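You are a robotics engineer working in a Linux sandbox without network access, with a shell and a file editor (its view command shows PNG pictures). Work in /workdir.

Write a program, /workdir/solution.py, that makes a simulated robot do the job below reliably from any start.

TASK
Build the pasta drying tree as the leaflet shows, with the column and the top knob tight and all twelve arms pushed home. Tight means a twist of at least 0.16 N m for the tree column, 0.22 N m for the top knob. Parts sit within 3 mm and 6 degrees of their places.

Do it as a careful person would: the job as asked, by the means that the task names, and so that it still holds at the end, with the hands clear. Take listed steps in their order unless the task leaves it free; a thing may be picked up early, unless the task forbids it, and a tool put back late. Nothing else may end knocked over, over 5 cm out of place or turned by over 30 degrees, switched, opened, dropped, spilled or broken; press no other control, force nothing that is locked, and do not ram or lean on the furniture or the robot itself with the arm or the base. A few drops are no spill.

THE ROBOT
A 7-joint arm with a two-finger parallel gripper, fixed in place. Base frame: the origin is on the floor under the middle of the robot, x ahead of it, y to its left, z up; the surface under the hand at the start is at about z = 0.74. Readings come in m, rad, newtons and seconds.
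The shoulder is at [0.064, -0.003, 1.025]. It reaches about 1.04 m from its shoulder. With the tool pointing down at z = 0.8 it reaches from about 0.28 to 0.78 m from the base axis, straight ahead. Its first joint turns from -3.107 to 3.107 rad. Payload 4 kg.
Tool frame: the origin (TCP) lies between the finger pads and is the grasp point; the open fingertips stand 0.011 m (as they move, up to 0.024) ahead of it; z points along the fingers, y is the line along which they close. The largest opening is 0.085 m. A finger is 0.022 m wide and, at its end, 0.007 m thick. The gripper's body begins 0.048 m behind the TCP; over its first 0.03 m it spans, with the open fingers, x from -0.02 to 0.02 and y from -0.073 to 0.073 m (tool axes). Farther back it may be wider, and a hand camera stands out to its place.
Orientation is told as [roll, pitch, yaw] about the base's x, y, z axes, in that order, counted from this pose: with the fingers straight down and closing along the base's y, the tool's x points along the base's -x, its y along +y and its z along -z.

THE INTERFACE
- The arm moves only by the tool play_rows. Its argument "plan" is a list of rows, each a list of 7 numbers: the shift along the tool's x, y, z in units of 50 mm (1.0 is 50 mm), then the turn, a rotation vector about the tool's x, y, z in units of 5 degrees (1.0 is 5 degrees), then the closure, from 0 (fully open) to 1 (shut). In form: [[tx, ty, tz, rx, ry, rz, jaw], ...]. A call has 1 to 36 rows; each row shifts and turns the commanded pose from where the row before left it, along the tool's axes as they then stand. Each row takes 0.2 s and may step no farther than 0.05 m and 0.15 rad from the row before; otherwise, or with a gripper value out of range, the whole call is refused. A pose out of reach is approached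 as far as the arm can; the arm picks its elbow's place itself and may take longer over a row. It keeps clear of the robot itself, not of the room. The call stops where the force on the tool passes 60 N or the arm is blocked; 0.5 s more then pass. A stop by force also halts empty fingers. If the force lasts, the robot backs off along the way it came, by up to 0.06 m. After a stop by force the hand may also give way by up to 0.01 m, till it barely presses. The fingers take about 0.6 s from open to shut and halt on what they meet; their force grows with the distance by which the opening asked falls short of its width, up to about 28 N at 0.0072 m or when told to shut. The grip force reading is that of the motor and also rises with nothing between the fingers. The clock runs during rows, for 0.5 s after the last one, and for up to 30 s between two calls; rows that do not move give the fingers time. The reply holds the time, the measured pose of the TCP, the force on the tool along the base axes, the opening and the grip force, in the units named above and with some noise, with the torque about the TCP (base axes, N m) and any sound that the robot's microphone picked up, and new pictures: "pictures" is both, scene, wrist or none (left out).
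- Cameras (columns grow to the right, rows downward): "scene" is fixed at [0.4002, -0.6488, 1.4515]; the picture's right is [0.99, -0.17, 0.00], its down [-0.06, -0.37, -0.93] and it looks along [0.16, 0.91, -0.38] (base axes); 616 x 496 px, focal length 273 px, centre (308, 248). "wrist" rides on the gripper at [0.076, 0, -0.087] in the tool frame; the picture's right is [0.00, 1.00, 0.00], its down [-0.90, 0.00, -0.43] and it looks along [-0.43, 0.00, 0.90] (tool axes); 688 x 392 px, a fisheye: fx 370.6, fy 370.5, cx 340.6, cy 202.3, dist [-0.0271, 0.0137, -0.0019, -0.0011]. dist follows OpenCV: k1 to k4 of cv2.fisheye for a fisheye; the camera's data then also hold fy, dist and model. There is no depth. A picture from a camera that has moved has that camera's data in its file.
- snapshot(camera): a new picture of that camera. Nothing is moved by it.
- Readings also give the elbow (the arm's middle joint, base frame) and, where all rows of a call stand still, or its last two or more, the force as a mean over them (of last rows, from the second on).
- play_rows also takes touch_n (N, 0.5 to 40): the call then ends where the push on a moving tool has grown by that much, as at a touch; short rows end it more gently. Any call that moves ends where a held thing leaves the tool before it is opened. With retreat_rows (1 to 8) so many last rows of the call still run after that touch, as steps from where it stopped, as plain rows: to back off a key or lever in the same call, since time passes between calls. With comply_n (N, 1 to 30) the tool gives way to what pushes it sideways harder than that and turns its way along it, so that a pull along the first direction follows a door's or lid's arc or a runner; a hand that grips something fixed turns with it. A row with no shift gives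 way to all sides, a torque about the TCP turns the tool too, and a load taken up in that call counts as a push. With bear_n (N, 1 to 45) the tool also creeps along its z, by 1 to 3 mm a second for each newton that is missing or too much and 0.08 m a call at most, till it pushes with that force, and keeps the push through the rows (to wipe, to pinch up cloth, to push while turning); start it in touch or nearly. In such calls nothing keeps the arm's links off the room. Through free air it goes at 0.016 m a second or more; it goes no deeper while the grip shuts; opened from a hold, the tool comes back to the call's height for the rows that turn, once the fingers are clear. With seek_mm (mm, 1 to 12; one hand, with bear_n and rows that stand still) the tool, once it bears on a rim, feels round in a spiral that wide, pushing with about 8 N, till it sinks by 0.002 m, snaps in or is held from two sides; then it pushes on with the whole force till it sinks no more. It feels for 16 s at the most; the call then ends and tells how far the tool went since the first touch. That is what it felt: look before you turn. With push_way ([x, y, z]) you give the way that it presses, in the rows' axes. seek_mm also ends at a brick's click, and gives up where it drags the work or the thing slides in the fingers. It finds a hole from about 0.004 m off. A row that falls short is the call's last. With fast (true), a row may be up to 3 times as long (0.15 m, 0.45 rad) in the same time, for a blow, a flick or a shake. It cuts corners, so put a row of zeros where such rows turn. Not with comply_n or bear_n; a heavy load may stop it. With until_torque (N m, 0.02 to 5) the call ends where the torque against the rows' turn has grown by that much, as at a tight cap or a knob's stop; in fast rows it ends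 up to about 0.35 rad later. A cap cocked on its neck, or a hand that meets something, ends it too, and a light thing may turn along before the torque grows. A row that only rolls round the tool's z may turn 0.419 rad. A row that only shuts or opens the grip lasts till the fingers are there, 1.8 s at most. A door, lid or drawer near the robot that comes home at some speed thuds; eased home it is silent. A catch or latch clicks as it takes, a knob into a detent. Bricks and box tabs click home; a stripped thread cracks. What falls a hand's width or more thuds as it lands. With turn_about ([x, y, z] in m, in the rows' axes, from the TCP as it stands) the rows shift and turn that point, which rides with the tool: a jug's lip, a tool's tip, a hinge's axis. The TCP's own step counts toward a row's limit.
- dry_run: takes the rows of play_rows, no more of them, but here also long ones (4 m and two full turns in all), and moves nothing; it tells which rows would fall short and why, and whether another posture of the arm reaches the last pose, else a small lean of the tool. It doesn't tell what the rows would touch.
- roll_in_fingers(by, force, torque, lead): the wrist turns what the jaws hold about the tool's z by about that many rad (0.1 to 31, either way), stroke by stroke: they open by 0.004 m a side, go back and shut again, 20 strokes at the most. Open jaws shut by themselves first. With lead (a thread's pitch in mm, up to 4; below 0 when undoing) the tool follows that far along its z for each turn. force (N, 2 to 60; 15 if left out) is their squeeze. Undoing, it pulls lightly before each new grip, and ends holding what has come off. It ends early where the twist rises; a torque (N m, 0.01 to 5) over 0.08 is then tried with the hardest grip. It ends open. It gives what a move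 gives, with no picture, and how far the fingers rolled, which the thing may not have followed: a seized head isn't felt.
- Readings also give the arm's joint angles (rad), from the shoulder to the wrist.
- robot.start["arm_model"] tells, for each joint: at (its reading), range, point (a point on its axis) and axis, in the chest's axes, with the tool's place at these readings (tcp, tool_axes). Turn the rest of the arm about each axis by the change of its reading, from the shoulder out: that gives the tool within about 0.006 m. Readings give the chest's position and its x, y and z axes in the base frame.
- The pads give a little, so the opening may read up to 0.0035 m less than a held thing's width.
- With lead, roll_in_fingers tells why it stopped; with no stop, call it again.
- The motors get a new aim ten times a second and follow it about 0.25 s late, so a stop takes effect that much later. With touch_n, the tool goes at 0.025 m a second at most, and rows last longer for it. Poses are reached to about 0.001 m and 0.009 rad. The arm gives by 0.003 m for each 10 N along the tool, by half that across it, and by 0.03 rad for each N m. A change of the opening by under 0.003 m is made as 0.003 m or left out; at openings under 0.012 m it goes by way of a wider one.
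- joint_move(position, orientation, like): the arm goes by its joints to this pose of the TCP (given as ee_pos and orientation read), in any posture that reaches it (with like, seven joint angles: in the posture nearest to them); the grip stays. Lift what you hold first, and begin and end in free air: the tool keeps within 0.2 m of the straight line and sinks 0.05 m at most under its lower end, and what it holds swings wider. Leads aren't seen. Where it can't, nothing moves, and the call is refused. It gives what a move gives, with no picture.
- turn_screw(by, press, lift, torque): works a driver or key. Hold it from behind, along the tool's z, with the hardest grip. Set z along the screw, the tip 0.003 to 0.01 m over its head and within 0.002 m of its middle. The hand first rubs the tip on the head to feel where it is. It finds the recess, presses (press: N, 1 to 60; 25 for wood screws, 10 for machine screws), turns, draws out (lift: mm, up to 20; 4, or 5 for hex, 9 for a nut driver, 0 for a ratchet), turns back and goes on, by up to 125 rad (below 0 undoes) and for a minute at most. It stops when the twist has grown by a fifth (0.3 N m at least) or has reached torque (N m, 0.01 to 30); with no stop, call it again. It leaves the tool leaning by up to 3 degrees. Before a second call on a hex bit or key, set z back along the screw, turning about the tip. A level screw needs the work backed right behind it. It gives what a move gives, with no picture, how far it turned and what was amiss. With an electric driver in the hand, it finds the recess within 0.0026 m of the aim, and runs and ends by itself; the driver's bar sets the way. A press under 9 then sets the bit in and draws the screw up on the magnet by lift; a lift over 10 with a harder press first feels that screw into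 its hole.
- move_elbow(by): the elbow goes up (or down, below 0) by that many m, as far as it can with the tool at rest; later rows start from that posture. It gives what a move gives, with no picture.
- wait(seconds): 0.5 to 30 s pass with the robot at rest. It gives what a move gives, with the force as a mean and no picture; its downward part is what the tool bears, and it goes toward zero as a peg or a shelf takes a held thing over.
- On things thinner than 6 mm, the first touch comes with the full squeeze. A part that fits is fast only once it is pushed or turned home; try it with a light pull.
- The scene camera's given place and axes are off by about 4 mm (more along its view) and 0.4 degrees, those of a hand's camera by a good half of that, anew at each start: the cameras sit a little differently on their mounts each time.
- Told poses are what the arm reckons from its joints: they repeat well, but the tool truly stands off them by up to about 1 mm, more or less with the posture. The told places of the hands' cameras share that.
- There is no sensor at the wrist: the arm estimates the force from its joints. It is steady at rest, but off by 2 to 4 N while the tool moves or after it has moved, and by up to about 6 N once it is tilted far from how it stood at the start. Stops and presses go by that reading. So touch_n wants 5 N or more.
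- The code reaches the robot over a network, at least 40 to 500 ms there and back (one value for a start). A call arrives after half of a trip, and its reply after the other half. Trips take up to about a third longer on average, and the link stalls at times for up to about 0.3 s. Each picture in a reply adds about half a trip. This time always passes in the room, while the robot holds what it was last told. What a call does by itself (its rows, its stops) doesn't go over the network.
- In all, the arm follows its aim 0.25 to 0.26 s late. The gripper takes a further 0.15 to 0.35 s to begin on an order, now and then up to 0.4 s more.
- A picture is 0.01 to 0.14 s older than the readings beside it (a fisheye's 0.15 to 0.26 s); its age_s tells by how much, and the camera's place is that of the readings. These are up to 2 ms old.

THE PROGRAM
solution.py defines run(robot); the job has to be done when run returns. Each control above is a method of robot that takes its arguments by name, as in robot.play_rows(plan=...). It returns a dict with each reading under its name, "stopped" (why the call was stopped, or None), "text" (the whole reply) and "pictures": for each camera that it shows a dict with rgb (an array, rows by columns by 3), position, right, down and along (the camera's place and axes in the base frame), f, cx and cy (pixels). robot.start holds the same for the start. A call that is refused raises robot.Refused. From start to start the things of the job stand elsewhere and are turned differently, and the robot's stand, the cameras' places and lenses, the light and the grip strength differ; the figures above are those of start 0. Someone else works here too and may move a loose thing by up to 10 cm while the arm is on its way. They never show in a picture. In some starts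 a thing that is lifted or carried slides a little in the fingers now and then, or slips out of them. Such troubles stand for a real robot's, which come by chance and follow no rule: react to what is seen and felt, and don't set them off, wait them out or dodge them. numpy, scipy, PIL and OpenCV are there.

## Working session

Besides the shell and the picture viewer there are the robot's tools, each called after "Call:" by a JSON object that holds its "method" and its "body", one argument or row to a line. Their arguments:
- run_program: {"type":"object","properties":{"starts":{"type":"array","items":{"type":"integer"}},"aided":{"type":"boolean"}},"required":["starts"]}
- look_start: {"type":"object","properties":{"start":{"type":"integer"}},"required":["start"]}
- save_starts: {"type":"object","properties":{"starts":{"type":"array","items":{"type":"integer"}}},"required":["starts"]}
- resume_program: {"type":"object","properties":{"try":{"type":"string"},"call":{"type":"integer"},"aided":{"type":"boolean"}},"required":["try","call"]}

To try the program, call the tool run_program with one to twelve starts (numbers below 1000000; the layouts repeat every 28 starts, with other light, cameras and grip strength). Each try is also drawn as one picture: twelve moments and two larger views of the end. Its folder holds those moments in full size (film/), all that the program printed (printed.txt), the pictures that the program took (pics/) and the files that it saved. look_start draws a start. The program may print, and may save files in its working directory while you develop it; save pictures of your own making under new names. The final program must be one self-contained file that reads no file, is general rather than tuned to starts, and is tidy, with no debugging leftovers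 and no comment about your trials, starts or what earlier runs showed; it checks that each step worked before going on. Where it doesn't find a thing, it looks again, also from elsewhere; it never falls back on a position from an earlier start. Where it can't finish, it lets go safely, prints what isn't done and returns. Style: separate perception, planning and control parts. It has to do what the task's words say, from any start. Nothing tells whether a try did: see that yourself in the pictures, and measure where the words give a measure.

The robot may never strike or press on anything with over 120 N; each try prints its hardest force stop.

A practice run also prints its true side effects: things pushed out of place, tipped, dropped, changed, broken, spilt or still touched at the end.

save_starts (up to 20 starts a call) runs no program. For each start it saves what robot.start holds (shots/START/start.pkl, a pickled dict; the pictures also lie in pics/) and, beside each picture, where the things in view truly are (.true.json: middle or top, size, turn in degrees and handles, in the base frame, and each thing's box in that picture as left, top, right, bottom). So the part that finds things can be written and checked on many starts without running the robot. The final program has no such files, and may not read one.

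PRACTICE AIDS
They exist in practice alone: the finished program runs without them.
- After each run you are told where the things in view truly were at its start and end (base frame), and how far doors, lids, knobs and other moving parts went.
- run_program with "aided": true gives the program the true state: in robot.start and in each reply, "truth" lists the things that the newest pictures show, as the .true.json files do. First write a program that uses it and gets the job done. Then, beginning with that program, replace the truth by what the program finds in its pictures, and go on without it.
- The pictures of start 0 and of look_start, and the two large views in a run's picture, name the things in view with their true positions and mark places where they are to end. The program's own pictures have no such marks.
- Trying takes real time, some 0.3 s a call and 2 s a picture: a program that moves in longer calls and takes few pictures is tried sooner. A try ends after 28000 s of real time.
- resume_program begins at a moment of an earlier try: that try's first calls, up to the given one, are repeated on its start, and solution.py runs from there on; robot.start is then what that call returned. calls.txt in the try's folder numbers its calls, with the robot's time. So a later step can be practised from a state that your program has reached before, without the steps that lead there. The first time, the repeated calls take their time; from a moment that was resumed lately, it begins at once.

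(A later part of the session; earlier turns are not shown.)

```bash
cd /workdir && cat src/30*.py src/40*.py
```

```text
# ======================================================================================
# Perception: finding things on the table
# ======================================================================================

class TopView:
    """The colour maps of several views, laid on level grids over an upright box."""

    def __init__(self, views, area, cell):
        self.views, self.area, self.cell = views, area, cell
        xs, ys = (np.arange(-half, half, cell) for half in area.half[:2])
        self.places = area.pose.world(np.stack([*np.meshgrid(xs, ys), np.zeros((len(ys), len(xs)))], -1))
        self.lookups = {}

    def lookup(self, z):
        """For each view: its pixel for each cell, whether it shows it, and from how far aside."""
        if z not in self.lookups:
            pts = np.dstack([self.places[..., :2], np.full(self.places.shape[:2], z)])
            self.lookups[z] = []
            for view in self.views:
                pixels, eye = view.project(pts), view.pose.p
                shown = view.read("usable", pixels) > 0.99
                self.lookups[z].append((pixels, shown, (level_distance(pts, eye) / (eye[2] - z)).astype(np.float32)))
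        return self.lookups[z]

    def layer(self, name, z, spread=0.3):
        """A map at height z; a small spread prefers the views that look straight down."""
        total, weight = 0.0, 1e-9
        for view, (pixels, shown, aside) in zip(self.views, self.lookup(z)):
            share = shown * (aside < 1.8) / (1 + (aside / spread) ** 4)
            total, weight = total + share * view.read(name, pixels), weight + share
        return (total / weight).astype(np.float32)

    def cells(self, length):
        return max(1, int(round(length / self.cell)))

    def ring_mean(self, layer, inner, outer):
        steps = np.arange(-self.cells(outer), self.cells(outer) + 1) * self.cell
        radius = np.hypot(*np.meshgrid(steps, steps))
        kernel = ((radius >= inner) & (radius <= outer)).astype(np.float32)
        return cv2.filter2D(layer, -1, kernel / kernel.sum())

    def box_mean(self, layer, length, width, along=0.0, across=0.0):
        """Means over boxes whose length runs along the rows, so far off each cell."""
        mean = cv2.blur(layer, (self.cells(length) | 1, self.cells(width) | 1))
        return np.roll(mean, (-round(across / self.cell), -round(along / self.cell)), (0, 1))

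    def best_turn(self, layer, measure, turns):
        """For each cell the best score of measure over the turns, and the bearing of that turn."""
        size = layer.shape[::-1]
        best, best_turn = np.full(layer.shape, -9, np.float32), np.zeros(layer.shape)
        for turn in turns:
            canvas = np.abs(about(2, turn)[:2, :2]) @ size + self.cells(0.06)
            warp = cv2.getRotationMatrix2D((size[0] / 2, size[1] / 2), np.degrees(turn), 1)
            warp[:, 2] += (canvas - size) / 2
            score = measure(cv2.warpAffine(layer, warp, tuple(canvas.astype(int))))
            score = cv2.warpAffine(score, warp, size, flags=cv2.INTER_LINEAR | cv2.WARP_INVERSE_MAP)
            best_turn[score > best] = turn
            best = np.maximum(best, score)
        return best, best_turn + bearing(self.area.pose.R[:, 0])

    def peaks(self, score, least, apart):
        """Cells of the local maxima, best first."""
        top = (score >= least) & (score == ndimage.maximum_filter(score, self.cells(2 * apart) | 1))
        chosen = []
        for cell in sorted(zip(*np.nonzero(top)), key=lambda c: -score[c]):
            if all(level_distance(self.places[cell], self.places[other]) > apart for other in chosen):
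                chosen.append(cell)
        return chosen


def table_points(views, shoulder):
    """The places round the robot at which the views show bare table."""
    top = TopView(views, Box(upright(at_height(shoulder, TABLE_Z)), np.array([1.2, 1.2, 0])), 0.006)
    bare = ndimage.binary_opening(top.layer("table", TABLE_Z) > 0.5, iterations=2)
    return top.places[bare]


def find_table(views, shoulder):
    """The table top as a flat box whose x points away from the robot."""
    pts = table_points(views, shoulder) - at_height(shoulder, TABLE_Z)
    if len(pts) < 3000:
        raise Trouble("the table was not found")
    bins = np.arange(-1.5, 1.5, 0.006)

    def counts(angle):
        return ndimage.gaussian_filter1d(np.histogram(pts @ heading(angle), bins)[0].astype(float), 1)

    angles = bearing(pts.mean(0)) + np.radians(np.arange(-45, 45, 0.5))
    yaw = max(angles, key=lambda angle: np.diff(counts(angle)).max())
    spans = [bins[:-1][c > 0.25 * c.max()][[0, -1]] + (0, 0.006) for c in (counts(yaw), counts(yaw + np.pi / 2))]
    frame = upright(at_height(shoulder, TABLE_Z), yaw)
    return Box(upright(frame.world([*np.mean(spans, 1), 0]), yaw), np.array([*np.ptp(spans, axis=1) / 2, 0]))


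def find_leaflet(views, table):
    """The leaning board as a thin box whose x points away from its printed face, or None."""
    top = TopView(views, table, 0.004)

    def bottom_edge(white):
        behind = top.box_mean(white, 0.02, LEAFLET_WIDTH - 0.02, along=0.012)
        before = top.box_mean(white, 0.012, LEAFLET_WIDTH - 0.02, along=-0.008)
        beside = sum(top.box_mean(white, 0.012, 0.03, 0.008, side * (LEAFLET_WIDTH / 2 + 0.02)) for side in (-1, 1))
        return behind - before - 0.1 * beside

    score, yaw = top.best_turn(top.layer("white", TABLE_Z + 0.003), bottom_edge, np.radians(np.arange(-60, 61, 1.5)))
    for cell in top.peaks(score, 0.4, 0.2):
        foot = Pose(top.places[cell], about(2, yaw[cell]) @ about(1, LEAFLET_LEAN))
        return Box(foot.advanced(LEAFLET_HEIGHT / 2), np.array([0.004, LEAFLET_WIDTH / 2 + 0.01, LEAFLET_HEIGHT / 2 + 0.005]))
    return None


def find_racks(views, table):
    """The footprints of the racks as flat boxes whose x runs along the rails."""
    top = TopView(views, table, 0.003)

    def filled(wood):
        sides = sum(top.box_mean(wood, RACK_LENGTH, 0.015, across=s * (RACK_WIDTH / 2 + 0.008)) for s in (-1, 1))
        ends = sum(top.box_mean(wood, 0.015, RACK_WIDTH, along=s * (RACK_LENGTH / 2 + 0.008)) for s in (-1, 1))
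        return top.box_mean(wood, RACK_LENGTH, RACK_WIDTH) - 0.08 * (sides + ends)

    score, yaw = top.best_turn(top.layer("wood", TABLE_Z + 0.012), filled, np.radians(np.arange(0, 180, 1.5)))
    return [Box(upright(top.places[cell], yaw[cell]), np.array([RACK_LENGTH / 2, RACK_WIDTH / 2, 0]))
            for cell in top.peaks(score, 0.65, 0.14)]


class Finder:
    """Finds the parts that stand or lie on the table in some views."""

    def __init__(self, views, scene):
        self.views, self.scene = [view.without(scene.screens()) for view in views], scene
        self.top = TopView(self.views, Box(scene.table.pose, scene.table.half + 0.04), 0.002)
        self.on_table = scene.table.covers(self.top.places)
        self.off_racks = np.ones_like(self.on_table)
        for rack in scene.racks:
            self.off_racks &= ~rack.covers(self.top.places, 0.005)

    def near_views(self, point):
        """The few views that show the point from nearest by."""
        showing = [view for view in self.views if view.shows(point)[0]]
        return sorted(showing, key=lambda view: np.linalg.norm(view.pose.p - point))[:3]

    def confirmed(self, guesses, ways, least):
        """The guesses that fit edges, best first, without those that lie over or under a better one."""
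        parts = [fitted_lengthwise(guess, ways, views) for guess in guesses if (views := self.near_views(guess.middle))]
        kept = []
        for part in sorted(parts, key=lambda p: -p.support):
            core = part.pose.world(np.outer(np.linspace(0.1, 0.9, 7) * part.kind.length, UP))
            gaps = [np.sort(k.distance(np.c_[core[:, :2], np.full(7, k.middle[2])]))[2] for k in kept]
            if part.support >= least and min(gaps, default=1) > 0.001:
                kept.append(part)
        return kept

    def standing(self, kind, least=0.6):
        top = self.top
        if kind is COLUMN:
            wood = np.mean([top.layer("wood", TABLE_Z + z, 1.5) for z in (0.01, 0.06, 0.11)], 0)
            score = top.ring_mean(wood, 0, 0.012) * self.off_racks - 0.3 * top.ring_mean(wood, 0.035, 0.05)
        else:
            layer = top.layer(kind.colour, TABLE_Z + 0.7 * kind.profile[-1][0])
            score = top.ring_mean(layer, 0.006, 0.9 * kind.radius) - top.ring_mean(layer, kind.radius + 0.005, kind.radius + 0.011)
        cells = top.peaks(score * self.on_table, 0.45, kind.radius)[:8]
        guesses = [Part(kind, upright(at_height(top.places[cell], TABLE_Z))) for cell in cells]
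        return self.confirmed(guesses, lambda _: sliding(0.006), least)

    def all_of(self, kind, wanted):
        return self.arms() if kind is ARM else self.standing(kind)

    def arms(self):
        top, guesses = self.top, []

        def bar(lit):
            centre = top.box_mean(lit, 0.006, 0.006)
            flanks = np.maximum(np.roll(lit, top.cells(0.008), 0), np.roll(lit, -top.cells(0.008), 0))
            ridge = ramp((centre - top.box_mean(flanks, 0.006, 0.002)) / (centre + 30), 0.0, 0.14).astype(np.float32)
            beyond = sum(top.box_mean(ridge, 0.01, 0.002, along=s * (ARM.length / 2 + 0.008)) for s in (-1, 1))
            return top.box_mean(ridge, ARM.length - 0.004, 0.002) - 0.08 * beyond

        for height, where in ((ARM.radius, self.on_table), (RACK_HEIGHT, ~self.off_racks)):
            score, yaw = top.best_turn(top.layer("lit wood", TABLE_Z + height), bar, np.radians(np.arange(0, 180, 3)))
            for cell in top.peaks(score * where, 0.45, 0.009)[:40]:
                guesses += self.resting(top.places[cell], yaw[cell])
        arms = self.confirmed([arm for arm in guesses if not self.is_rail(arm)],
                              lambda arm: floating(arm, (0.006, 0.006, 0.003), 0.04), 0.4)
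        return [arm for arm in arms
                if not self.is_rail(arm) and arm.middle[2] > TABLE_Z and self.scene.table.covers(arm.middle, -0.012)]

    def resting(self, middle, yaw):
        """Guesses of how an arm seen at this place rests: on the table, on a rack, or across its edge."""
        ends = middle + np.outer((-1, 1), ARM.length / 2 * heading(yaw))
        spots = np.linspace(*ends, 9)
        raised = np.any([rack.covers(spots, 0.008) for rack in self.scene.racks] + [self.scene.on_base(spots)], 0)
        low, plate, high = ARM.radius, ARM.radius + RACK_FLOOR, RACK_HEIGHT
        heights = [(low, low)]
        if raised[:4].any() and raised[5:].any():
            heights = [(high, high), (plate, plate), (plate, high + 0.006), (high + 0.006, plate)]
        elif raised.any():
            heights += [(low, h)[::1 if raised[5:].any() else -1] for h in (plate, high + 0.004, high + 0.016)]
        pairs = [ends * (1, 1, 0) + np.outer(TABLE_Z + np.array(pair), UP) for pair in heights]
        return [Part(ARM, Pose(one, axes_along(other - one))) for one, other in pairs]

    def is_rail(self, arm):
        for rack in self.scene.racks:
            ends = rack.pose.local([arm.pose.p, arm.reversed().p])
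            if np.all(np.abs(np.abs(ends[:, 1]) - RAIL_OFFSET) < 0.01) and ends[0, 1] * ends[1, 1] > 0 \
                    and abs(ends[:, 0].mean()) < RACK_LENGTH / 2 + 0.02:
                return True
        return False


@dataclass
class Scene:
    """All that is known about the room: the fixed things, the tree so far and the loose parts."""
    shoulder: np.ndarray
    table: Box = None
    leaflet: Box = None
    racks: list = field(default_factory=list)
    base: Part = None
    mounted: list = field(default_factory=list)     # support stays 0 until a part has been seen on the tree
    loose: list = field(default_factory=list)
    misses: list = field(default_factory=list)      # where a part was seen but could not be picked up

    def trust(self, part):
        return part.support - 0.25 * sum(np.linalg.norm(miss - part.middle) < 0.012 for miss in self.misses)

    def of_kind(self, kind):
        return [part for part in self.loose if part.kind is kind]

    def built(self, *kinds):
        return [part for part in self.mounted if part.kind in kinds]

    def arms_of(self, hub):
        return [arm for arm in self.built(ARM) if abs(arm.pose.p[2] - hub.middle[2]) < HUB.length / 2]

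    def free_holes(self, hub):
        arms = self.arms_of(hub)
        return [hole for hole in hole_poses(hub.pose) if all(arm.pose.axis @ hole.axis < 0.7 for arm in arms)]

    def protrusion(self, arm):
        """How much further out a mounted arm ends than one that is home."""
        return level_distance(arm.reversed().p, self.base.pose.p) - HOLE_BOTTOM - ARM.length

    def on_base(self, pts):
        return level_distance(pts, self.base.pose.p) < BASE.radius if self.base else np.zeros(len(pts), bool)

    def on_axis(self, z):
        return at_height(self.base.pose.p, z)

    def move_tree(self, shift=(0.0, 0.0), turn=0.0):
        centre = self.base.pose.p
        for part in [self.base] + self.mounted:
            part.pose = part.pose.turned(centre, turn * UP).shifted(at_height(shift, 0))

    def screens(self):
        """The tall things, which hide the table behind them."""
        return self.mounted + ([self.leaflet] if self.leaflet else [])

    def grounds(self):
        """What parts lie on; fingers may come very near to it."""
        floors = [Box(rack.pose, rack.half + RACK_FLOOR * UP) for rack in self.racks]
        return [Wall(TABLE_Z * UP, UP)] + floors

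    def fixtures(self):
        """The robot's body, the leaflet, and the walls that may stand past the table's ends and far edge."""
        pose, half = self.table.pose, self.table.half
        walls = [Wall(pose.world(half * way), -pose.R @ way) for way in np.array([(1, 0, 0), (0, 1, 0), (0, -1, 0)])]
        robot = Box(upright(at_height(self.shoulder, TABLE_Z)), np.array([0.05, 0.05, 0.34]))
        return walls + [robot] + ([self.leaflet] if self.leaflet else [])

    def uprights(self, *without):
        """All obstacles but the grounds and the parts named."""
        rails = [Box(rack.pose @ upright((0, side * RAIL_OFFSET, 0)), np.array([RACK_LENGTH / 2, 0.007, RACK_HEIGHT]))
                 for rack in self.racks for side in (-1, 1)]
        parts = [part for part in [self.base] + self.mounted + self.loose if part and part not in without]
        return self.fixtures() + rails + parts

    def obstacles(self, *without):
        return self.grounds() + self.uprights(*without)


# ======================================================================================
# Planning: kinematics, clearances, paths
# ======================================================================================

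def finger_spheres(opening):
    """Rows of (x, y, z, radius) in the tool frame that fill the two finger pads."""
    tip, inner = fingertip_reach(opening), opening / 2
    one = [(x, inner + 0.0035, tip - s, 0.0035)
           for s in (0.0035, 0.010, 0.017, 0.024, 0.031) for x in (-0.0078, 0.0, 0.0078)]
    one += [(x, inner + 0.008, tip - s, 0.005) for s in (0.020, 0.030) for x in (-0.005, 0.005)]
    return np.array(one + [(x, -y, z, r) for x, y, z, r in one])


def body_spheres(opening):
    """The same for the finger links, the gripper's body, the cameras and the wrist."""
    tip, inner = fingertip_reach(opening), opening / 2
    one = [(x, inner + 0.008, tip - 0.045, 0.009) for x in (-0.011, 0.011)]
    one += [(x, inner + 0.023, tip - 0.051, 0.009) for x in (-0.006, 0.006)]
    one += [(0, 0.027, -0.066, 0.02), (0, 0.044 + inner / 4, -0.066, 0.02), (0.06, 0.025, -0.14, 0.025)]
    middle = [(0, 0, -0.068, 0.02), (-0.044, 0, -0.088, 0.016), (-0.044, 0, -0.106, 0.016),
              (0.080, 0, -0.094, 0.024), (0.05, 0, -0.11, 0.014), (0, 0, -0.31, 0.055)]
    middle += [(0, 0, -z, 0.04) for z in (0.115, 0.145, 0.18, 0.22, 0.26)]
    return np.array(one + [(x, -y, z, r) for x, y, z, r in one] + middle)


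def hand_spheres(opening):
    return np.vstack([finger_spheres(opening), body_spheres(opening)])


def carried(poses, spheres):
    return poses.p[..., None, :] + spheres[:, :3] @ np.swapaxes(poses.R, -1, -2)


def clearance(pts, radii, obstacles):
    """For each set of spheres the smallest gap to the obstacles; gaps over 5 cm are not told apart."""
    gap = np.full(len(pts), 0.05)
    centres = pts.mean(1)
    spans = (np.linalg.norm(pts - centres[:, None], axis=-1) + radii).max(1)
    for shape in obstacles:
        near = shape.distance(centres) - spans < gap
        if near.any():
            gap[near] = np.minimum(gap[near], (shape.distance(pts[near]) - radii).min(-1))
    return gap


class Kinematics:
    """The arm with its elbow up: a posture is joints 1, 2, 4, 5, 6 and 7."""

    LOW = np.array([-2.9, -0.6, 0.16, -2.4, 0.35, -2.95])
    HIGH = np.array([2.9, 1.7, 2.47, 2.4, 2.0, 2.95])
    LINK_RADIUS, ELBOW_PLAY = 0.055, 0.04

    def __init__(self, start):
        model = start["arm_model"]
        point = np.array(model["point"])
        chest, axes = np.array(start["chest position"]), np.array(start["chest axes"])
        self.shoulder = chest + np.array([point[0, 0], point[0, 1], point[1, 2]]) @ axes
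        self.upper = np.linalg.norm(point[3] - point[1])
        self.fore = np.linalg.norm(point[5] - point[3])
        self.hand = np.linalg.norm(np.array(model["tcp"]) - point[5])

    def inverse(self, poses):
        d = poses.p - self.hand * poses.R[..., 2] - self.shoulder
        out = np.hypot(d[..., 0], d[..., 1])
        bend = (out ** 2 + d[..., 2] ** 2 - self.upper ** 2 - self.fore ** 2) / (2 * self.upper * self.fore)
        q1, q4 = bearing(d), np.arccos(np.clip(bend, -1, 1))
        q2 = np.arctan2(out, d[..., 2]) - np.arctan2(self.fore * np.sin(q4), self.upper + self.fore * np.cos(q4))
        m = np.swapaxes(about(2, q1) @ about(1, q2 + q4), -1, -2) @ poses.R @ about(2, np.pi)
        q5 = -np.arctan2(m[..., 1, 2], m[..., 0, 2])
        q6 = np.arccos(np.clip(m[..., 2, 2], -1, 1))
        q7 = -np.arctan2(m[..., 2, 1], -m[..., 2, 0])
        return np.stack([q1, q2, q4, q5, q6, q7], -1)

    def forward(self, q):
        """Elbow, wrist and tool pose."""
        upper = about(2, q[..., 0]) @ about(1, q[..., 1])
        fore = upper @ about(1, q[..., 2])
        R = fore @ about(2, -q[..., 3]) @ about(1, q[..., 4]) @ about(2, np.pi - q[..., 5])
        elbow = self.shoulder + self.upper * upper[..., 2]
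        wrist = elbow + self.fore * fore[..., 2]
        return elbow, wrist, Pose(wrist + self.hand * R[..., 2], R)

    def margin(self, q):
        """How far the posture is from the nearest end of a joint's working range."""
        return np.minimum(q - self.LOW, self.HIGH - q).min(-1)

    def link_clearance(self, q, obstacles):
        elbow, wrist, _ = self.forward(q)
        fore, upper = np.arange(6) / 6, np.array([0.15, 0.3, 0.45])
        pts = [elbow + t * (wrist - elbow) for t in fore] + [elbow + t * (self.shoulder - elbow) for t in upper]
        return clearance(np.stack(pts, -2), self.LINK_RADIUS + self.ELBOW_PLAY * (1 - np.r_[fore, upper]), obstacles)

    def gaps(self, q, spheres, obstacles):
        """The least room between the arm with these spheres on its tool, the obstacles and itself."""
        elbow, _, poses = self.forward(q)
        pts, upper = carried(poses, spheres), (elbow - self.shoulder)[:, None]
        along = np.clip(dot(pts - self.shoulder, upper) / self.upper ** 2, 0, 1)
        own = np.linalg.norm(pts - self.shoulder - along[..., None] * upper, axis=-1) - spheres[:, 3] - self.LINK_RADIUS
        return np.min([own.min(1), clearance(pts, spheres[:, 3], obstacles), self.link_clearance(q, obstacles)], 0)

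    def bearing_of(self, point):
        return bearing(np.asarray(point) - self.shoulder)

    def range_of(self, point):
        return level_distance(point, self.shoulder)


class RoadMap:
    """Finds a path between two postures that is straight in joint space from corner to corner."""

    MARGINS = ((0.02, 0.2), (0.008, 0.04))      # the room wanted, and how fast it has to grow from the ends
    EFFORT = np.array([1.6, 1.6, 1.2, 1.0, 1.0, 1.0])
    MAX_CHECKS = 500

    def __init__(self, kinematics, q_from, q_to, spheres, obstacles):
        self.kin, self.spheres, self.obstacles = kinematics, spheres, obstacles
        self.nodes = np.array([q_from, q_to])
        self.end_gaps = self.kin.gaps(self.nodes, spheres, obstacles)
        self.end_places = carried(self.kin.forward(self.nodes)[2], spheres[::8])
        self.edges = {}

    def legs(self):
        """Dense stacks of tool poses from corner to corner, or None."""
        chain = [0, 1]
        if not self.clear(0, 1, 0):
            self.nodes = np.vstack([self.nodes, self.candidates()])
            chain = self.search(0) or self.search(1)
        return chain and [self.kin.forward(self.between(a, b, 0.01))[2] for a, b in zip(chain, chain[1:])]

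    def candidates(self):
        """Postures beside both ends, and ones above the direct way that are drawn in or upright."""
        ends, found = self.nodes[:2], []
        poses = self.kin.forward(ends)[2]
        for way, distance in itertools.product(itertools.product((-1, 0, 1), (-1, 0, 1), (-1, 0)), (0.04, 0.11)):
            for rise in (0, distance):
                found.append(self.postures(poses.shifted(distance * poses.R @ unit(way) + rise * UP), ends))
        line = np.linspace(*ends, 5)
        poses = self.kin.forward(line)[2]
        righting = turn_matrix(unit(np.cross(poses.axis, -UP)) * np.arccos(np.clip(-poses.axis[:, 2:], -1, 1)))
        for rise, inward, R in itertools.product(
                (0.03, 0.08, 0.15, 0.23, 0.32, 0.42), (0.0, 0.08, 0.17, 0.28, -0.08), (poses.R, righting @ poses.R)):
            found.append(self.postures(Pose(poses.p + rise * UP - inward * heading(line[:, 0]), R), line))
        q = np.vstack(found)
        q = np.vstack([q, q + np.random.default_rng(0).normal(0, (0.25, 0.15, 0.15, 0.3, 0.3, 0.8), q.shape)])
        return q[self.kin.margin(q) >= 0]

    def postures(self, poses, like):
        q = self.kin.inverse(poses)
        q[:, 5] = np.clip(like[:, 5] + wrap(q[:, 5] - like[:, 5]), self.kin.LOW[5], self.kin.HIGH[5])
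        return q

    def free(self, q):
        """For each of the margins, which of the postures keep it."""
        places = carried(self.kin.forward(q)[2], self.spheres[::8])
        travel = np.linalg.norm(places[:, None] - self.end_places, axis=-1).mean(-1)
        gaps = self.kin.gaps(q, self.spheres, self.obstacles)
        return [gaps >= np.minimum(room, (self.end_gaps - 0.001 + growth * travel).min(1))
                for room, growth in self.MARGINS]

    def between(self, a, b, step):
        one, other = self.nodes[[a, b]]
        return np.linspace(one, other, int(np.abs(other - one).max() / step) + 2)

    def clear(self, a, b, tier):
        edge = min(a, b), max(a, b)
        if edge not in self.edges:
            self.edges[edge] = [free.all() for free in self.free(self.between(a, b, 0.035))]
        return self.edges[edge][tier]

    def search(self, tier):
        """Grows a tree of nodes from each end, short detours first, until the two meet."""
        cost = np.linalg.norm((self.nodes[:, None] - self.nodes) * self.EFFORT, axis=-1)
        free, trees = self.free(self.nodes)[tier], ({0: None}, {1: None})
        order = [node for node in np.argsort(cost[0] + cost[1]) if free[node] and node > 1]
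        limit = len(self.edges) + self.MAX_CHECKS
        for node in [1] + order[:30] + order[::7] + order:
            for end, tree in enumerate(trees):
                if node not in tree:
                    near = sorted(tree, key=lambda other: cost[node, other])[:2] + [end]
                    tree.update(itertools.islice(((node, other) for other in near if self.clear(node, other, tier)), 1))
            if node in trees[0] and node in trees[1]:
                return self.shortened(self.branch(trees[0], node)[::-1] + self.branch(trees[1], node)[1:], tier)
            if len(self.edges) > limit:
                break
        return None

    @staticmethod
    def branch(tree, node):
        chain = [node]
        while tree[chain[-1]] is not None:
            chain.append(tree[chain[-1]])
        return chain

    def shortened(self, chain, tier):
        kept = chain[:1]
        while kept[-1] != chain[-1]:
            kept.append(next(node for node in chain[::-1] if self.clear(kept[-1], node, tier)))
        return kept
```

```bash
cd /workdir && cat src/50*.py src/60*.py
```

```text
# ======================================================================================
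# Planning: grasps
# ======================================================================================

def grasp(kind, lean, out, level, camera_high=False):
    """The tool's pose in a part's frame, with the wrist leaning from the part's z towards its x.

    The middle of the fingertips stands at x = out and z = level.
    """
    axes = tool_axes(0.0, lean) @ about(2, np.pi * camera_high)
    return holding(fingertip_reach(kind.grip_width) * UP, (out, 0, level), axes)


def arm_grasps():
    """Grasps across an arm; the best are near its middle and let the hand camera see its tip."""
    for tilt, level, bite, high in itertools.product(
            (-0.6, -0.45, -0.3, -0.2, -0.1, 0.0, 0.15, 0.3, 0.45, 0.6), (0.08, 0.095, 0.11, 0.125, 0.145),
            (0.0045, 0.009), (True, False)):
        pose = grasp(ARM, np.pi / 2 + tilt, PAD_WIDTH / 2 * abs(np.sin(tilt)) - bite, level, high)
        to_tip = pose.inverse().p - CAMERA_PLACE
        blind = not 0 < np.arctan2(-to_tip[0], to_tip[2]) < CAMERA_REACH
        yield pose, 0.8 * abs(tilt + 0.2) + 4 * (level - 0.08) + 0.5 * blind + 0.1 * (not high) + 0.05 * (bite < 0.005)


def column_grasps():
    for lean, level in itertools.product((0.7, 0.85, 1.05, 1.3), (0.055, 0.07)):
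        yield grasp(COLUMN, lean, -0.009, level), 0.3 * abs(lean - 0.85) + 3 * abs(level - 0.07)


def knob_grasps():
    for lean, high in itertools.product((0.0, 0.25, 0.5, 0.8, 1.1), (False, True)):
        level = KNOB_CENTRE - 0.012 * np.cos(lean) + 0.003 * np.sin(lean)
        yield grasp(KNOB, lean, -0.008 * np.sin(lean), level, high), 0.5 * lean + 0.05 * high


def ring_grasps(kind):
    """Grasps of a hub or spacer; leaning ones keep the gripper's body off the rod."""
    for lean, depth, high in itertools.product((0.0, 0.35, 0.65, 0.8, 0.95), (0.009, 0.004), (False, True)):
        pose = grasp(kind, lean, -depth * np.sin(lean), 0.004 + PAD_WIDTH / 2 * np.sin(lean), high)
        yield pose, 0.5 * abs(lean - 0.8) + 0.1 * (depth < 0.005) + 0.3 * high


@functools.cache
def grasp_choices(kind):
    """A stack of grasps for this kind of part, and how much each is disliked."""
    makers = {ARM: arm_grasps, COLUMN: column_grasps, KNOB: knob_grasps}
    poses, costs = zip(*(makers[kind]() if kind in makers else ring_grasps(kind)))
    grasps, body = stack(poses), body_spheres(kind.grip_width)
    free = clearance(carried(grasps, body), body[:, 3], [Part(kind, upright(np.zeros(3)))]) > 0.002
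    return grasps[free], np.array(costs)[free]


def open_width(kind):
    """The opening with which the fingers come up to a part."""
    return kind.grip_width + (0.014 if kind is ARM else 0.022)


def turned_frames(pose, rolls):
    """The pose turned about its z: all round if it stands, else by the rolls from x up."""
    if abs(pose.axis[2]) > 0.7:
        return pose @ spin(np.radians(np.arange(0, 360, 15)))
    return Pose(pose.p, axes_along(pose.axis)) @ spin(np.pi + np.array(rolls))


@dataclass
class Target:
    """A place for a part: its pose there, and the straight way in as the shift back out."""
    pose: Pose
    way_out: np.ndarray
    keyed: bool = False     # only quarter turns about its z are alike


@dataclass
class Pick:
    part: Part
    frame: Pose             # the part's pose, turned or reversed so that the grasp applies
    grasp: Pose
    score: float

    @property
    def tool(self):
        return self.frame @ self.grasp

    def following(self, part):
        """The same pick for a better estimate of the part."""
        return replace(self, part=part, frame=part.pose @ self.part.pose.inverse() @ self.frame)

    def spun(self, turn):
        """The same pick with the part's frame turned about its z."""
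        return replace(self, frame=self.frame @ spin(turn), grasp=spin(-turn) @ self.grasp)


@dataclass
class Held:
    """A part in the hand, with the tool's pose in its frame."""
    kind: Kind
    grasp: Pose

    def part(self, tool):
        return Part(self.kind, tool @ self.grasp.inverse())

    def spheres(self):
        return self.part(upright(np.zeros(3))).spheres()


class GraspPlanner:
    """Rates tool poses: an ease of 1 is comfortable, one of 0 or less is not possible."""

    BACK_OFF, LIFT, RETREAT, GOOD_PICK = 0.08, 0.06, 0.05, 1.3
    PICK_ROLLS = (0, -0.1, 0.1, -0.2, 0.2, -0.4, 0.4)
    PLACE_ROLLS = (0, -0.25, 0.25, -0.5, 0.5, -0.8, 0.8)

    def __init__(self, kinematics, scene):
        self.kin, self.scene = kinematics, scene

    def ease(self, stations, without=()):
        """The least ease over the stations, which are pairs of a stack of poses and an opening."""
        shape = stations[0][0].p.shape[:-1]
        flat = [Pose(poses.p.reshape(-1, 3), np.broadcast_to(poses.R, shape + (3, 3)).reshape(-1, 3, 3))
                for poses, _ in stations]
        postures = [self.kin.inverse(poses) for poses in flat]
        ease = np.minimum(1, np.min([self.kin.margin(q) for q in postures], 0) / 0.25)
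        ease[np.ptp([q[:, 5] for q in postures], axis=0) > np.pi] = -1
        grounds, uprights = self.scene.grounds(), self.scene.uprights(*without)
        for poses, q, (_, opening) in zip(flat, postures, stations):
            alive = np.flatnonzero(ease > 0)
            if len(alive):
                fingers = finger_spheres(opening)
                pts = carried(poses[alive], fingers)
                ease[alive] = np.min([
                    ease[alive],
                    (clearance(pts, fingers[:, 3], grounds) - 0.0005) / 0.001,
                    (clearance(pts, fingers[:, 3], uprights) - 0.001) / 0.005,
                    (self.kin.gaps(q[alive], body_spheres(opening), grounds + uprights) - 0.003) / 0.012], 0)
        return ease.reshape(shape)

    def pick_ease(self, part, poses):
        wide, shut = open_width(part.kind), part.kind.grip_width
        return self.ease([(poses, shut), (poses, wide), (poses.advanced(-0.03), wide),
                          (poses.advanced(-self.BACK_OFF), wide), (poses.shifted(self.LIFT * UP), shut)], [part])

    def place_ease(self, kind, target, poses):
        wide, shut = open_width(kind), kind.grip_width
        ease = self.ease([(poses, wide), (poses.shifted(target.way_out), shut),
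                          (poses.shifted(target.way_out / 2), shut), (poses.advanced(-self.RETREAT), wide)])
        spheres = Part(kind, target.pose.shifted(target.way_out)).spheres()
        room = clearance(spheres[None, :, :3], spheres[:, 3], self.scene.fixtures())[0]
        return np.minimum(ease, (room - 0.003) / 0.02)

    def placing_table(self, kind, targets, among=slice(None)):
        """For each grasp the ease of the best target; a keyed part may turn out to have any yaw."""
        grasps, best = grasp_choices(kind)[0][among], []
        for target in targets:
            ease = self.place_ease(kind, target, turned_frames(target.pose, self.PLACE_ROLLS)[None] @ grasps[:, None])
            best.append(ease.reshape(len(ease), 4, -1).max(1).min(1) if target.keyed else ease.max(1))
        return np.max(best, 0)

    def best_pick(self, part, placing, posture):
        """The best pick of the part, given the ease of placing it with each grasp; or None."""
        grasps, costs = grasp_choices(part.kind)
        useful = np.flatnonzero(placing > 0)
        ends = [part.pose] + ([part.reversed()] if part.kind.reversible and not part.standing else [])
        best = None
        for end in ends if len(useful) else ():
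            frames = turned_frames(end, self.PICK_ROLLS)
            poses = frames[None] @ grasps[useful][:, None]
            ease, later, roll = self.pick_ease(part, poses), placing[useful, None], self.kin.inverse(poses)[..., 5]
            score = np.minimum(ease, later) + 0.3 * (ease + later) - costs[useful, None]
            score -= 0.01 * np.abs(roll - posture[5]) + (0.0 if part.standing else 0.5 * np.abs(self.PICK_ROLLS))
            score[ease <= 0] = -np.inf
            g, f = np.unravel_index(np.argmax(score), score.shape)
            if ease[g, f] > 0 and (best is None or score[g, f] > best.score):
                best = Pick(part, frames[f], grasps[useful[g]], float(score[g, f]))
        return best

    def next_pick(self, kind, placing, posture):
        """The pick to do next: an easy one of a part that was seen well; the tree's surroundings first."""
        def appeal(part):
            from_tree = level_distance(part.middle, self.scene.base.middle)
            return 2 * min(self.scene.trust(part), 0.6) - 3 * min(from_tree, 0.36) - 3 * self.covered(part)

        best, best_merit = None, -np.inf
        for part in sorted(self.scene.of_kind(kind), key=appeal, reverse=True):
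            if appeal(part) + self.GOOD_PICK <= best_merit:
                break
            pick = self.best_pick(part, placing, posture)
            if pick and (merit := appeal(part) + min(pick.score, self.GOOD_PICK)) > best_merit:
                best, best_merit = pick, merit
        return best

    def covered(self, part):
        """Whether another loose part lies across this one."""
        spheres = part.spheres()
        others = [other for other in self.scene.loose if other is not part and other.middle[2] > part.middle[2]]
        return clearance(spheres[None, :, :3] + 0.012 * UP, spheres[:, 3], others)[0] < -0.003

    def placings(self, held, targets, posture):
        """Pairs of a target and the pose in which the held part can be brought there, best first."""
        options = []
        for target in targets:
            quarters = target.pose @ spin(np.arange(4) * np.pi / 2)
            frames = quarters if target.keyed else turned_frames(target.pose, self.PLACE_ROLLS)
            poses = frames @ held.grasp
            ease = self.place_ease(held.kind, target, poses)
            score = ease - 0.02 * np.abs(self.kin.inverse(poses)[:, 5] - posture[5]) - 0.6 * (1 + poses.axis[:, 2])
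            options += [(score[i], target, frames[i]) for i in np.flatnonzero(ease > 0)]
        return [option[1:] for option in sorted(options, key=lambda option: -option[0])]

    def mounted_grip(self, part, grasps, costs, posture, turn=0.0):
        """The best frame and grasp for taking hold of a mounted part and turning it by this angle."""
        frames, holds = turned_frames(part.pose, self.PLACE_ROLLS)[None], grasps[:, None]
        stations = [((frames @ spin(angle) @ holds).advanced(back), open_width(part.kind))
                    for angle in {0.0, turn / 2, turn} for back in (0, -self.RETREAT)]
        ease, poses = self.ease(stations, [part]), frames @ holds
        score = ease - 0.03 * np.abs(self.kin.inverse(poses)[..., 5] - posture[5]) - np.array(costs)[:, None]
        score -= 0.0 if part.standing else 0.5 * np.abs(self.PLACE_ROLLS)
        hold, frame = np.unravel_index(np.argmax(np.where(ease > 0, score, -np.inf)), ease.shape)
        if ease[hold, frame] <= 0:
            raise NoWay(f"there is no room to take hold of the {part.kind.name}")
        return frames[0, frame], grasps[hold]

    def free_places(self, kind, near):
        """Targets a little above the bare table for putting a part aside, the nearest to a point first."""
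        table, half = self.scene.table, ARM.length / 2 if kind is ARM else 0.0
        grid = np.meshgrid(*(np.arange(0.06 - h, h - 0.05, 0.03) for h in table.half[:2]), [0.012])
        spots = table.pose.world(np.stack(grid, -1).reshape(-1, 3))
        spots = spots[np.abs(self.kin.range_of(spots) - 0.5) < 0.2]
        edge = Wall(table.pose.world(-table.half * (1, 0, 0)), table.pose.R[:, 0])
        tree = Part(BASE, self.scene.base.pose)
        obstacles, options = self.scene.uprights() + self.scene.racks + [edge], []
        for way in heading(np.arange(8 if kind is ARM else 1) * np.pi / 4):
            pts = spots[:, None] + np.outer(np.linspace(-half, half, 7), way)
            room = np.minimum(clearance(pts, kind.radius, obstacles), tree.distance(pts).min(1) - 0.1)
            for spot, gap in zip(spots[room > 0.015], room[room > 0.015]):
                foot = at_height(spot - half * way, TABLE_Z + SET_DOWN_GAP)
                pose = Pose(foot + ARM.radius * UP, axes_along(way)) if kind is ARM else upright(foot)
                options.append((level_distance(spot, near) - 12 * gap, Target(pose, self.LIFT * UP)))
        options.sort(key=lambda option: option[0])
        return [target for _, target in options[:30:3] + options[30::max(1, len(options) // 20)]]

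    def best_viewpoints(self, poses, costs, spheres, posture):
        """Those of the poses at which there is room for the hand with these spheres, best first."""
        q = self.kin.inverse(poses)
        gaps = self.kin.gaps(q, spheres, self.scene.obstacles())
        ease = np.minimum(self.kin.margin(q) / 0.15, (gaps - 0.012) / 0.02)
        order = np.argsort(costs - np.minimum(ease, 1) + 0.03 * np.abs(q[:, 5] - posture[5]))
        return [poses[i] for i in order if ease[i] > 0]

    def first_hub_yaw(self):
        """The yaw of the bottom hub at which the hardest of the twelve arms is easiest to fit."""
        costs = grasp_choices(ARM)[1]
        among = np.flatnonzero(costs < 1.3)[::2]

        def quality(hole):
            ease = self.placing_table(ARM, [hole_target(hole)], among)
            return np.max(np.where(ease > 0, ease - costs[among], -3))

        def merit(yaw):
            seats = [upright(self.scene.on_axis(stack_height(i)), yaw + i * HUB_STAGGER) for i in range(3)]
            qualities = [quality(hole) for seat in seats for hole in hole_poses(seat)]
            return min(qualities) + np.mean(qualities)

        return max(np.radians(np.arange(0, 90, 10)), key=merit)


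def hole_target(hole):
    return Target(hole, 0.03 * hole.axis)


def aimed_at(point, side, slant, distance, down, across=0.0):
    """The tool pose whose camera sees the point from this side, so far off the vertical and from so far.

    The line of sight lies by the angles down and across off the tool's z.
    """
    ray = about(1, -down) @ about(0, -across) @ UP
    lean = np.arccos(min(np.cos(slant) / np.cos(across), 0.9999)) - down
    return holding(CAMERA_PLACE + distance * ray, point, tool_axes(side - bearing(-tool_axes(0.0, lean) @ ray), lean))


def search_offsets(first, second, count):
    """Shifts by whole multiples of two steps, from the middle outwards."""
    cells = sorted(itertools.product(range(-3, 4), repeat=2), key=lambda cell: (np.hypot(cell[0], 1.2 * cell[1]), cell))
    return [a * first + b * second for a, b in cells[:count]]


# ======================================================================================
# Control: rows for the arm and the fingers
# ======================================================================================

class Arm:
    """Turns poses and paths into rows, and keeps the latest readings and what is in the hand."""

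    SHIFT_UNIT, TURN_UNIT, MAX_ROWS = 0.05, np.radians(5), 36

    def __init__(self, robot):
        self.robot = robot
        self.kin = Kinematics(robot.start)
        self.closure, self.held = 0.0, None
        self.read(robot.start)
        self.aim = self.pose

    def read(self, reply):
        self.reply = reply
        self.pose = Pose(np.array(reply["ee_pos"]),
                         Rotation.from_euler("xyz", reply["orientation"]).as_matrix() @ TOOL_DOWN)
        self.opening = reply["width"]
        self.force = np.array(reply.get("mean force", reply["force"]))

    def call(self, control, **arguments):
        try:
            self.read(getattr(self.robot, control)(**arguments))
        except self.robot.Refused as refusal:
            raise Trouble(f"the robot refused {control}: {refusal}") from refusal
        return self.reply["stopped"]

    def posture(self):
        """The elbow-up posture for the present pose, on the winding that the wrist really has."""
        q = self.kin.inverse(self.pose)
        roll = self.reply["joint angles"][6]
        q[5] = roll + wrap(q[5] - roll)
        return q

    def load(self):
        return self.held.part(self.pose)

    def spheres(self, opening=None):
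        """Spheres round the hand, opened to this width if that is wider, and round what it holds."""
        hand = hand_spheres(max(self.opening, opening or 0.0))
        return np.vstack([hand, self.held.spheres()]) if self.held else hand

    def grips(self, kind):
        """Whether the fingers are as far apart as a part of this kind is wide."""
        return abs(self.opening - kind.grip_width + 0.001) < 0.004

    def play(self, poses, **options):
        """Steps the commanded pose through the poses; returns why it stopped early, or None."""
        poses = self.line(self.aim, poses[0], 0.049, 0.148) + poses[1:]
        for first in range(0, len(poses), self.MAX_ROWS):
            aims = [self.aim, *poses[first:first + self.MAX_ROWS]]
            rows = [np.r_[one.local(other.p) / self.SHIFT_UNIT, turn_vector(one.R.T @ other.R) / self.TURN_UNIT,
                          self.closure].tolist() for one, other in itertools.pairwise(aims)]
            stop = self.call("play_rows", plan=rows, **options)
            shift, turn = aims[-1].gap(self.pose)
            stop = stop or (FELL_SHORT if shift > 0.015 or turn > 0.05 else None)
            self.aim = self.pose if stop else aims[-1]
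            if self.held and (self.opening < 0.004 or "left the tool" in (stop or "")):
                kind, self.held = self.held.kind, None
                raise Lost(f"the {kind.name} has left the fingers")
            if stop:
                return stop
        return None

    def line(self, start, goal, step=0.04, turn=0.13):
        """Poses along the straight line, at most one step apart."""
        shift, angle = start.gap(goal)
        count = int(max(1, np.ceil(shift / step), np.ceil(angle / turn)))
        return [start.towards(goal, (i + 1) / count) for i in range(count)]

    def push(self, goal, step=0.003, **options):
        """Goes straight towards a goal at which something may be in the way."""
        return self.play(self.line(self.aim, goal, step) + [goal], **options)

    def move(self, goal, step=0.02):
        """Goes straight to a goal through free air."""
        if stop := self.play(self.line(self.aim, goal, step) + [goal]):
            raise Trouble(f"a straight move was stopped: {stop}")
        self.settle()

    def settle(self):
        """In free air, takes the measured pose as a hint of where the commanded one really is."""
        self.aim = self.aim.towards(self.pose, 0.6)

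    def travel(self, goal, obstacles, opening=None):
        """Goes to the goal round the obstacles; empty fingers take on the opening on the way."""
        q_goal = self.kin.inverse(goal)
        if self.kin.margin(q_goal) < -0.06:
            raise NoWay("a pose is out of reach")
        spheres = self.spheres(None if self.held else opening)
        for _ in range(3):
            self.keep_elbow_up()
            legs = RoadMap(self.kin, self.posture(), q_goal, spheres, obstacles).legs()
            if legs is None:
                raise NoWay("there is no clear path to a pose")
            if opening is not None and not self.held:
                self.closure = self.closure_for(opening)
            stop = self.follow(self.paced(legs, goal), obstacles)
            if stop not in (None, FELL_SHORT):
                raise Trouble(f"the arm was stopped on its way: {stop}")
            if self.pose.gap(goal)[0] < 0.008 and stop is None:
                return
        raise NoWay("the arm fell short of a pose")

    def follow(self, poses, obstacles):
        """Plays a path; where the arm's links pass near something, in short stretches with the elbow kept up."""
        postures = self.kin.inverse(stack(poses))
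        tight = self.kin.link_clearance(postures, obstacles).min() < 0.045
        for stretch in np.array_split(np.arange(len(poses)), -(-len(poses) // 7) if tight else 1):
            if stop := self.play([poses[i] for i in stretch]):
                return stop
            self.settle()
            self.keep_elbow_up(self.kin.ELBOW_PLAY if tight else 0.08)
        return None

    def paced(self, legs, goal):
        """Row poses along dense legs, with a rest at each corner."""
        poses = []
        for leg in legs:
            shifts = np.linalg.norm(np.diff(leg.p, axis=0), axis=1) / 0.04
            turns = np.linalg.norm(turn_vector(leg.R[1:] @ np.swapaxes(leg.R[:-1], 1, 2)), axis=1) / 0.13
            effort = np.r_[0, np.cumsum(np.maximum(shifts, turns))]
            for mark in np.linspace(0, effort[-1], int(np.ceil(effort[-1])) + 1)[1:]:
                index = np.interp(mark, effort, np.arange(len(effort)))
                low = min(int(index), len(effort) - 2)
                pose = leg[low].towards(leg[low + 1], index - low)
                poses += self.line(poses[-1] if poses else self.aim, pose, 0.049, 0.148)
            poses += poses[-1:]
        return poses[:-1] + self.line(poses[-1] if poses else self.aim, goal) + [goal]

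    def keep_elbow_up(self, slack=0.08):
        """Paths are planned for the elbow at its highest, but it drifts aside as the arm moves."""
        if np.linalg.norm(self.kin.forward(self.posture())[0] - self.reply["elbow"]) > slack:
            self.call("move_elbow", by=0.3)
            self.settle()

    @staticmethod
    def closure_for(opening):
        return float(np.clip(1 - opening / MAX_OPENING, 0, 1))

    def grip(self, opening):
        self.closure = self.closure_for(opening)
        self.play([self.aim])

    def roll(self, angle, pitch):
        """Rolls what is between the fingers clockwise down a thread; returns how far, and whether it stopped."""
        stop = self.call("roll_in_fingers", by=angle, force=20, torque=0.1, lead=1000 * pitch)
        self.aim, self.closure = self.pose, self.closure_for(self.opening)
        return self.reply["fingers rolled"], bool(stop)

    def picture(self):
        """A picture of the hand camera, taken once the arm is at rest."""
        self.play([self.aim], pictures="wrist")
        return self.reply["pictures"]["wrist"]
```

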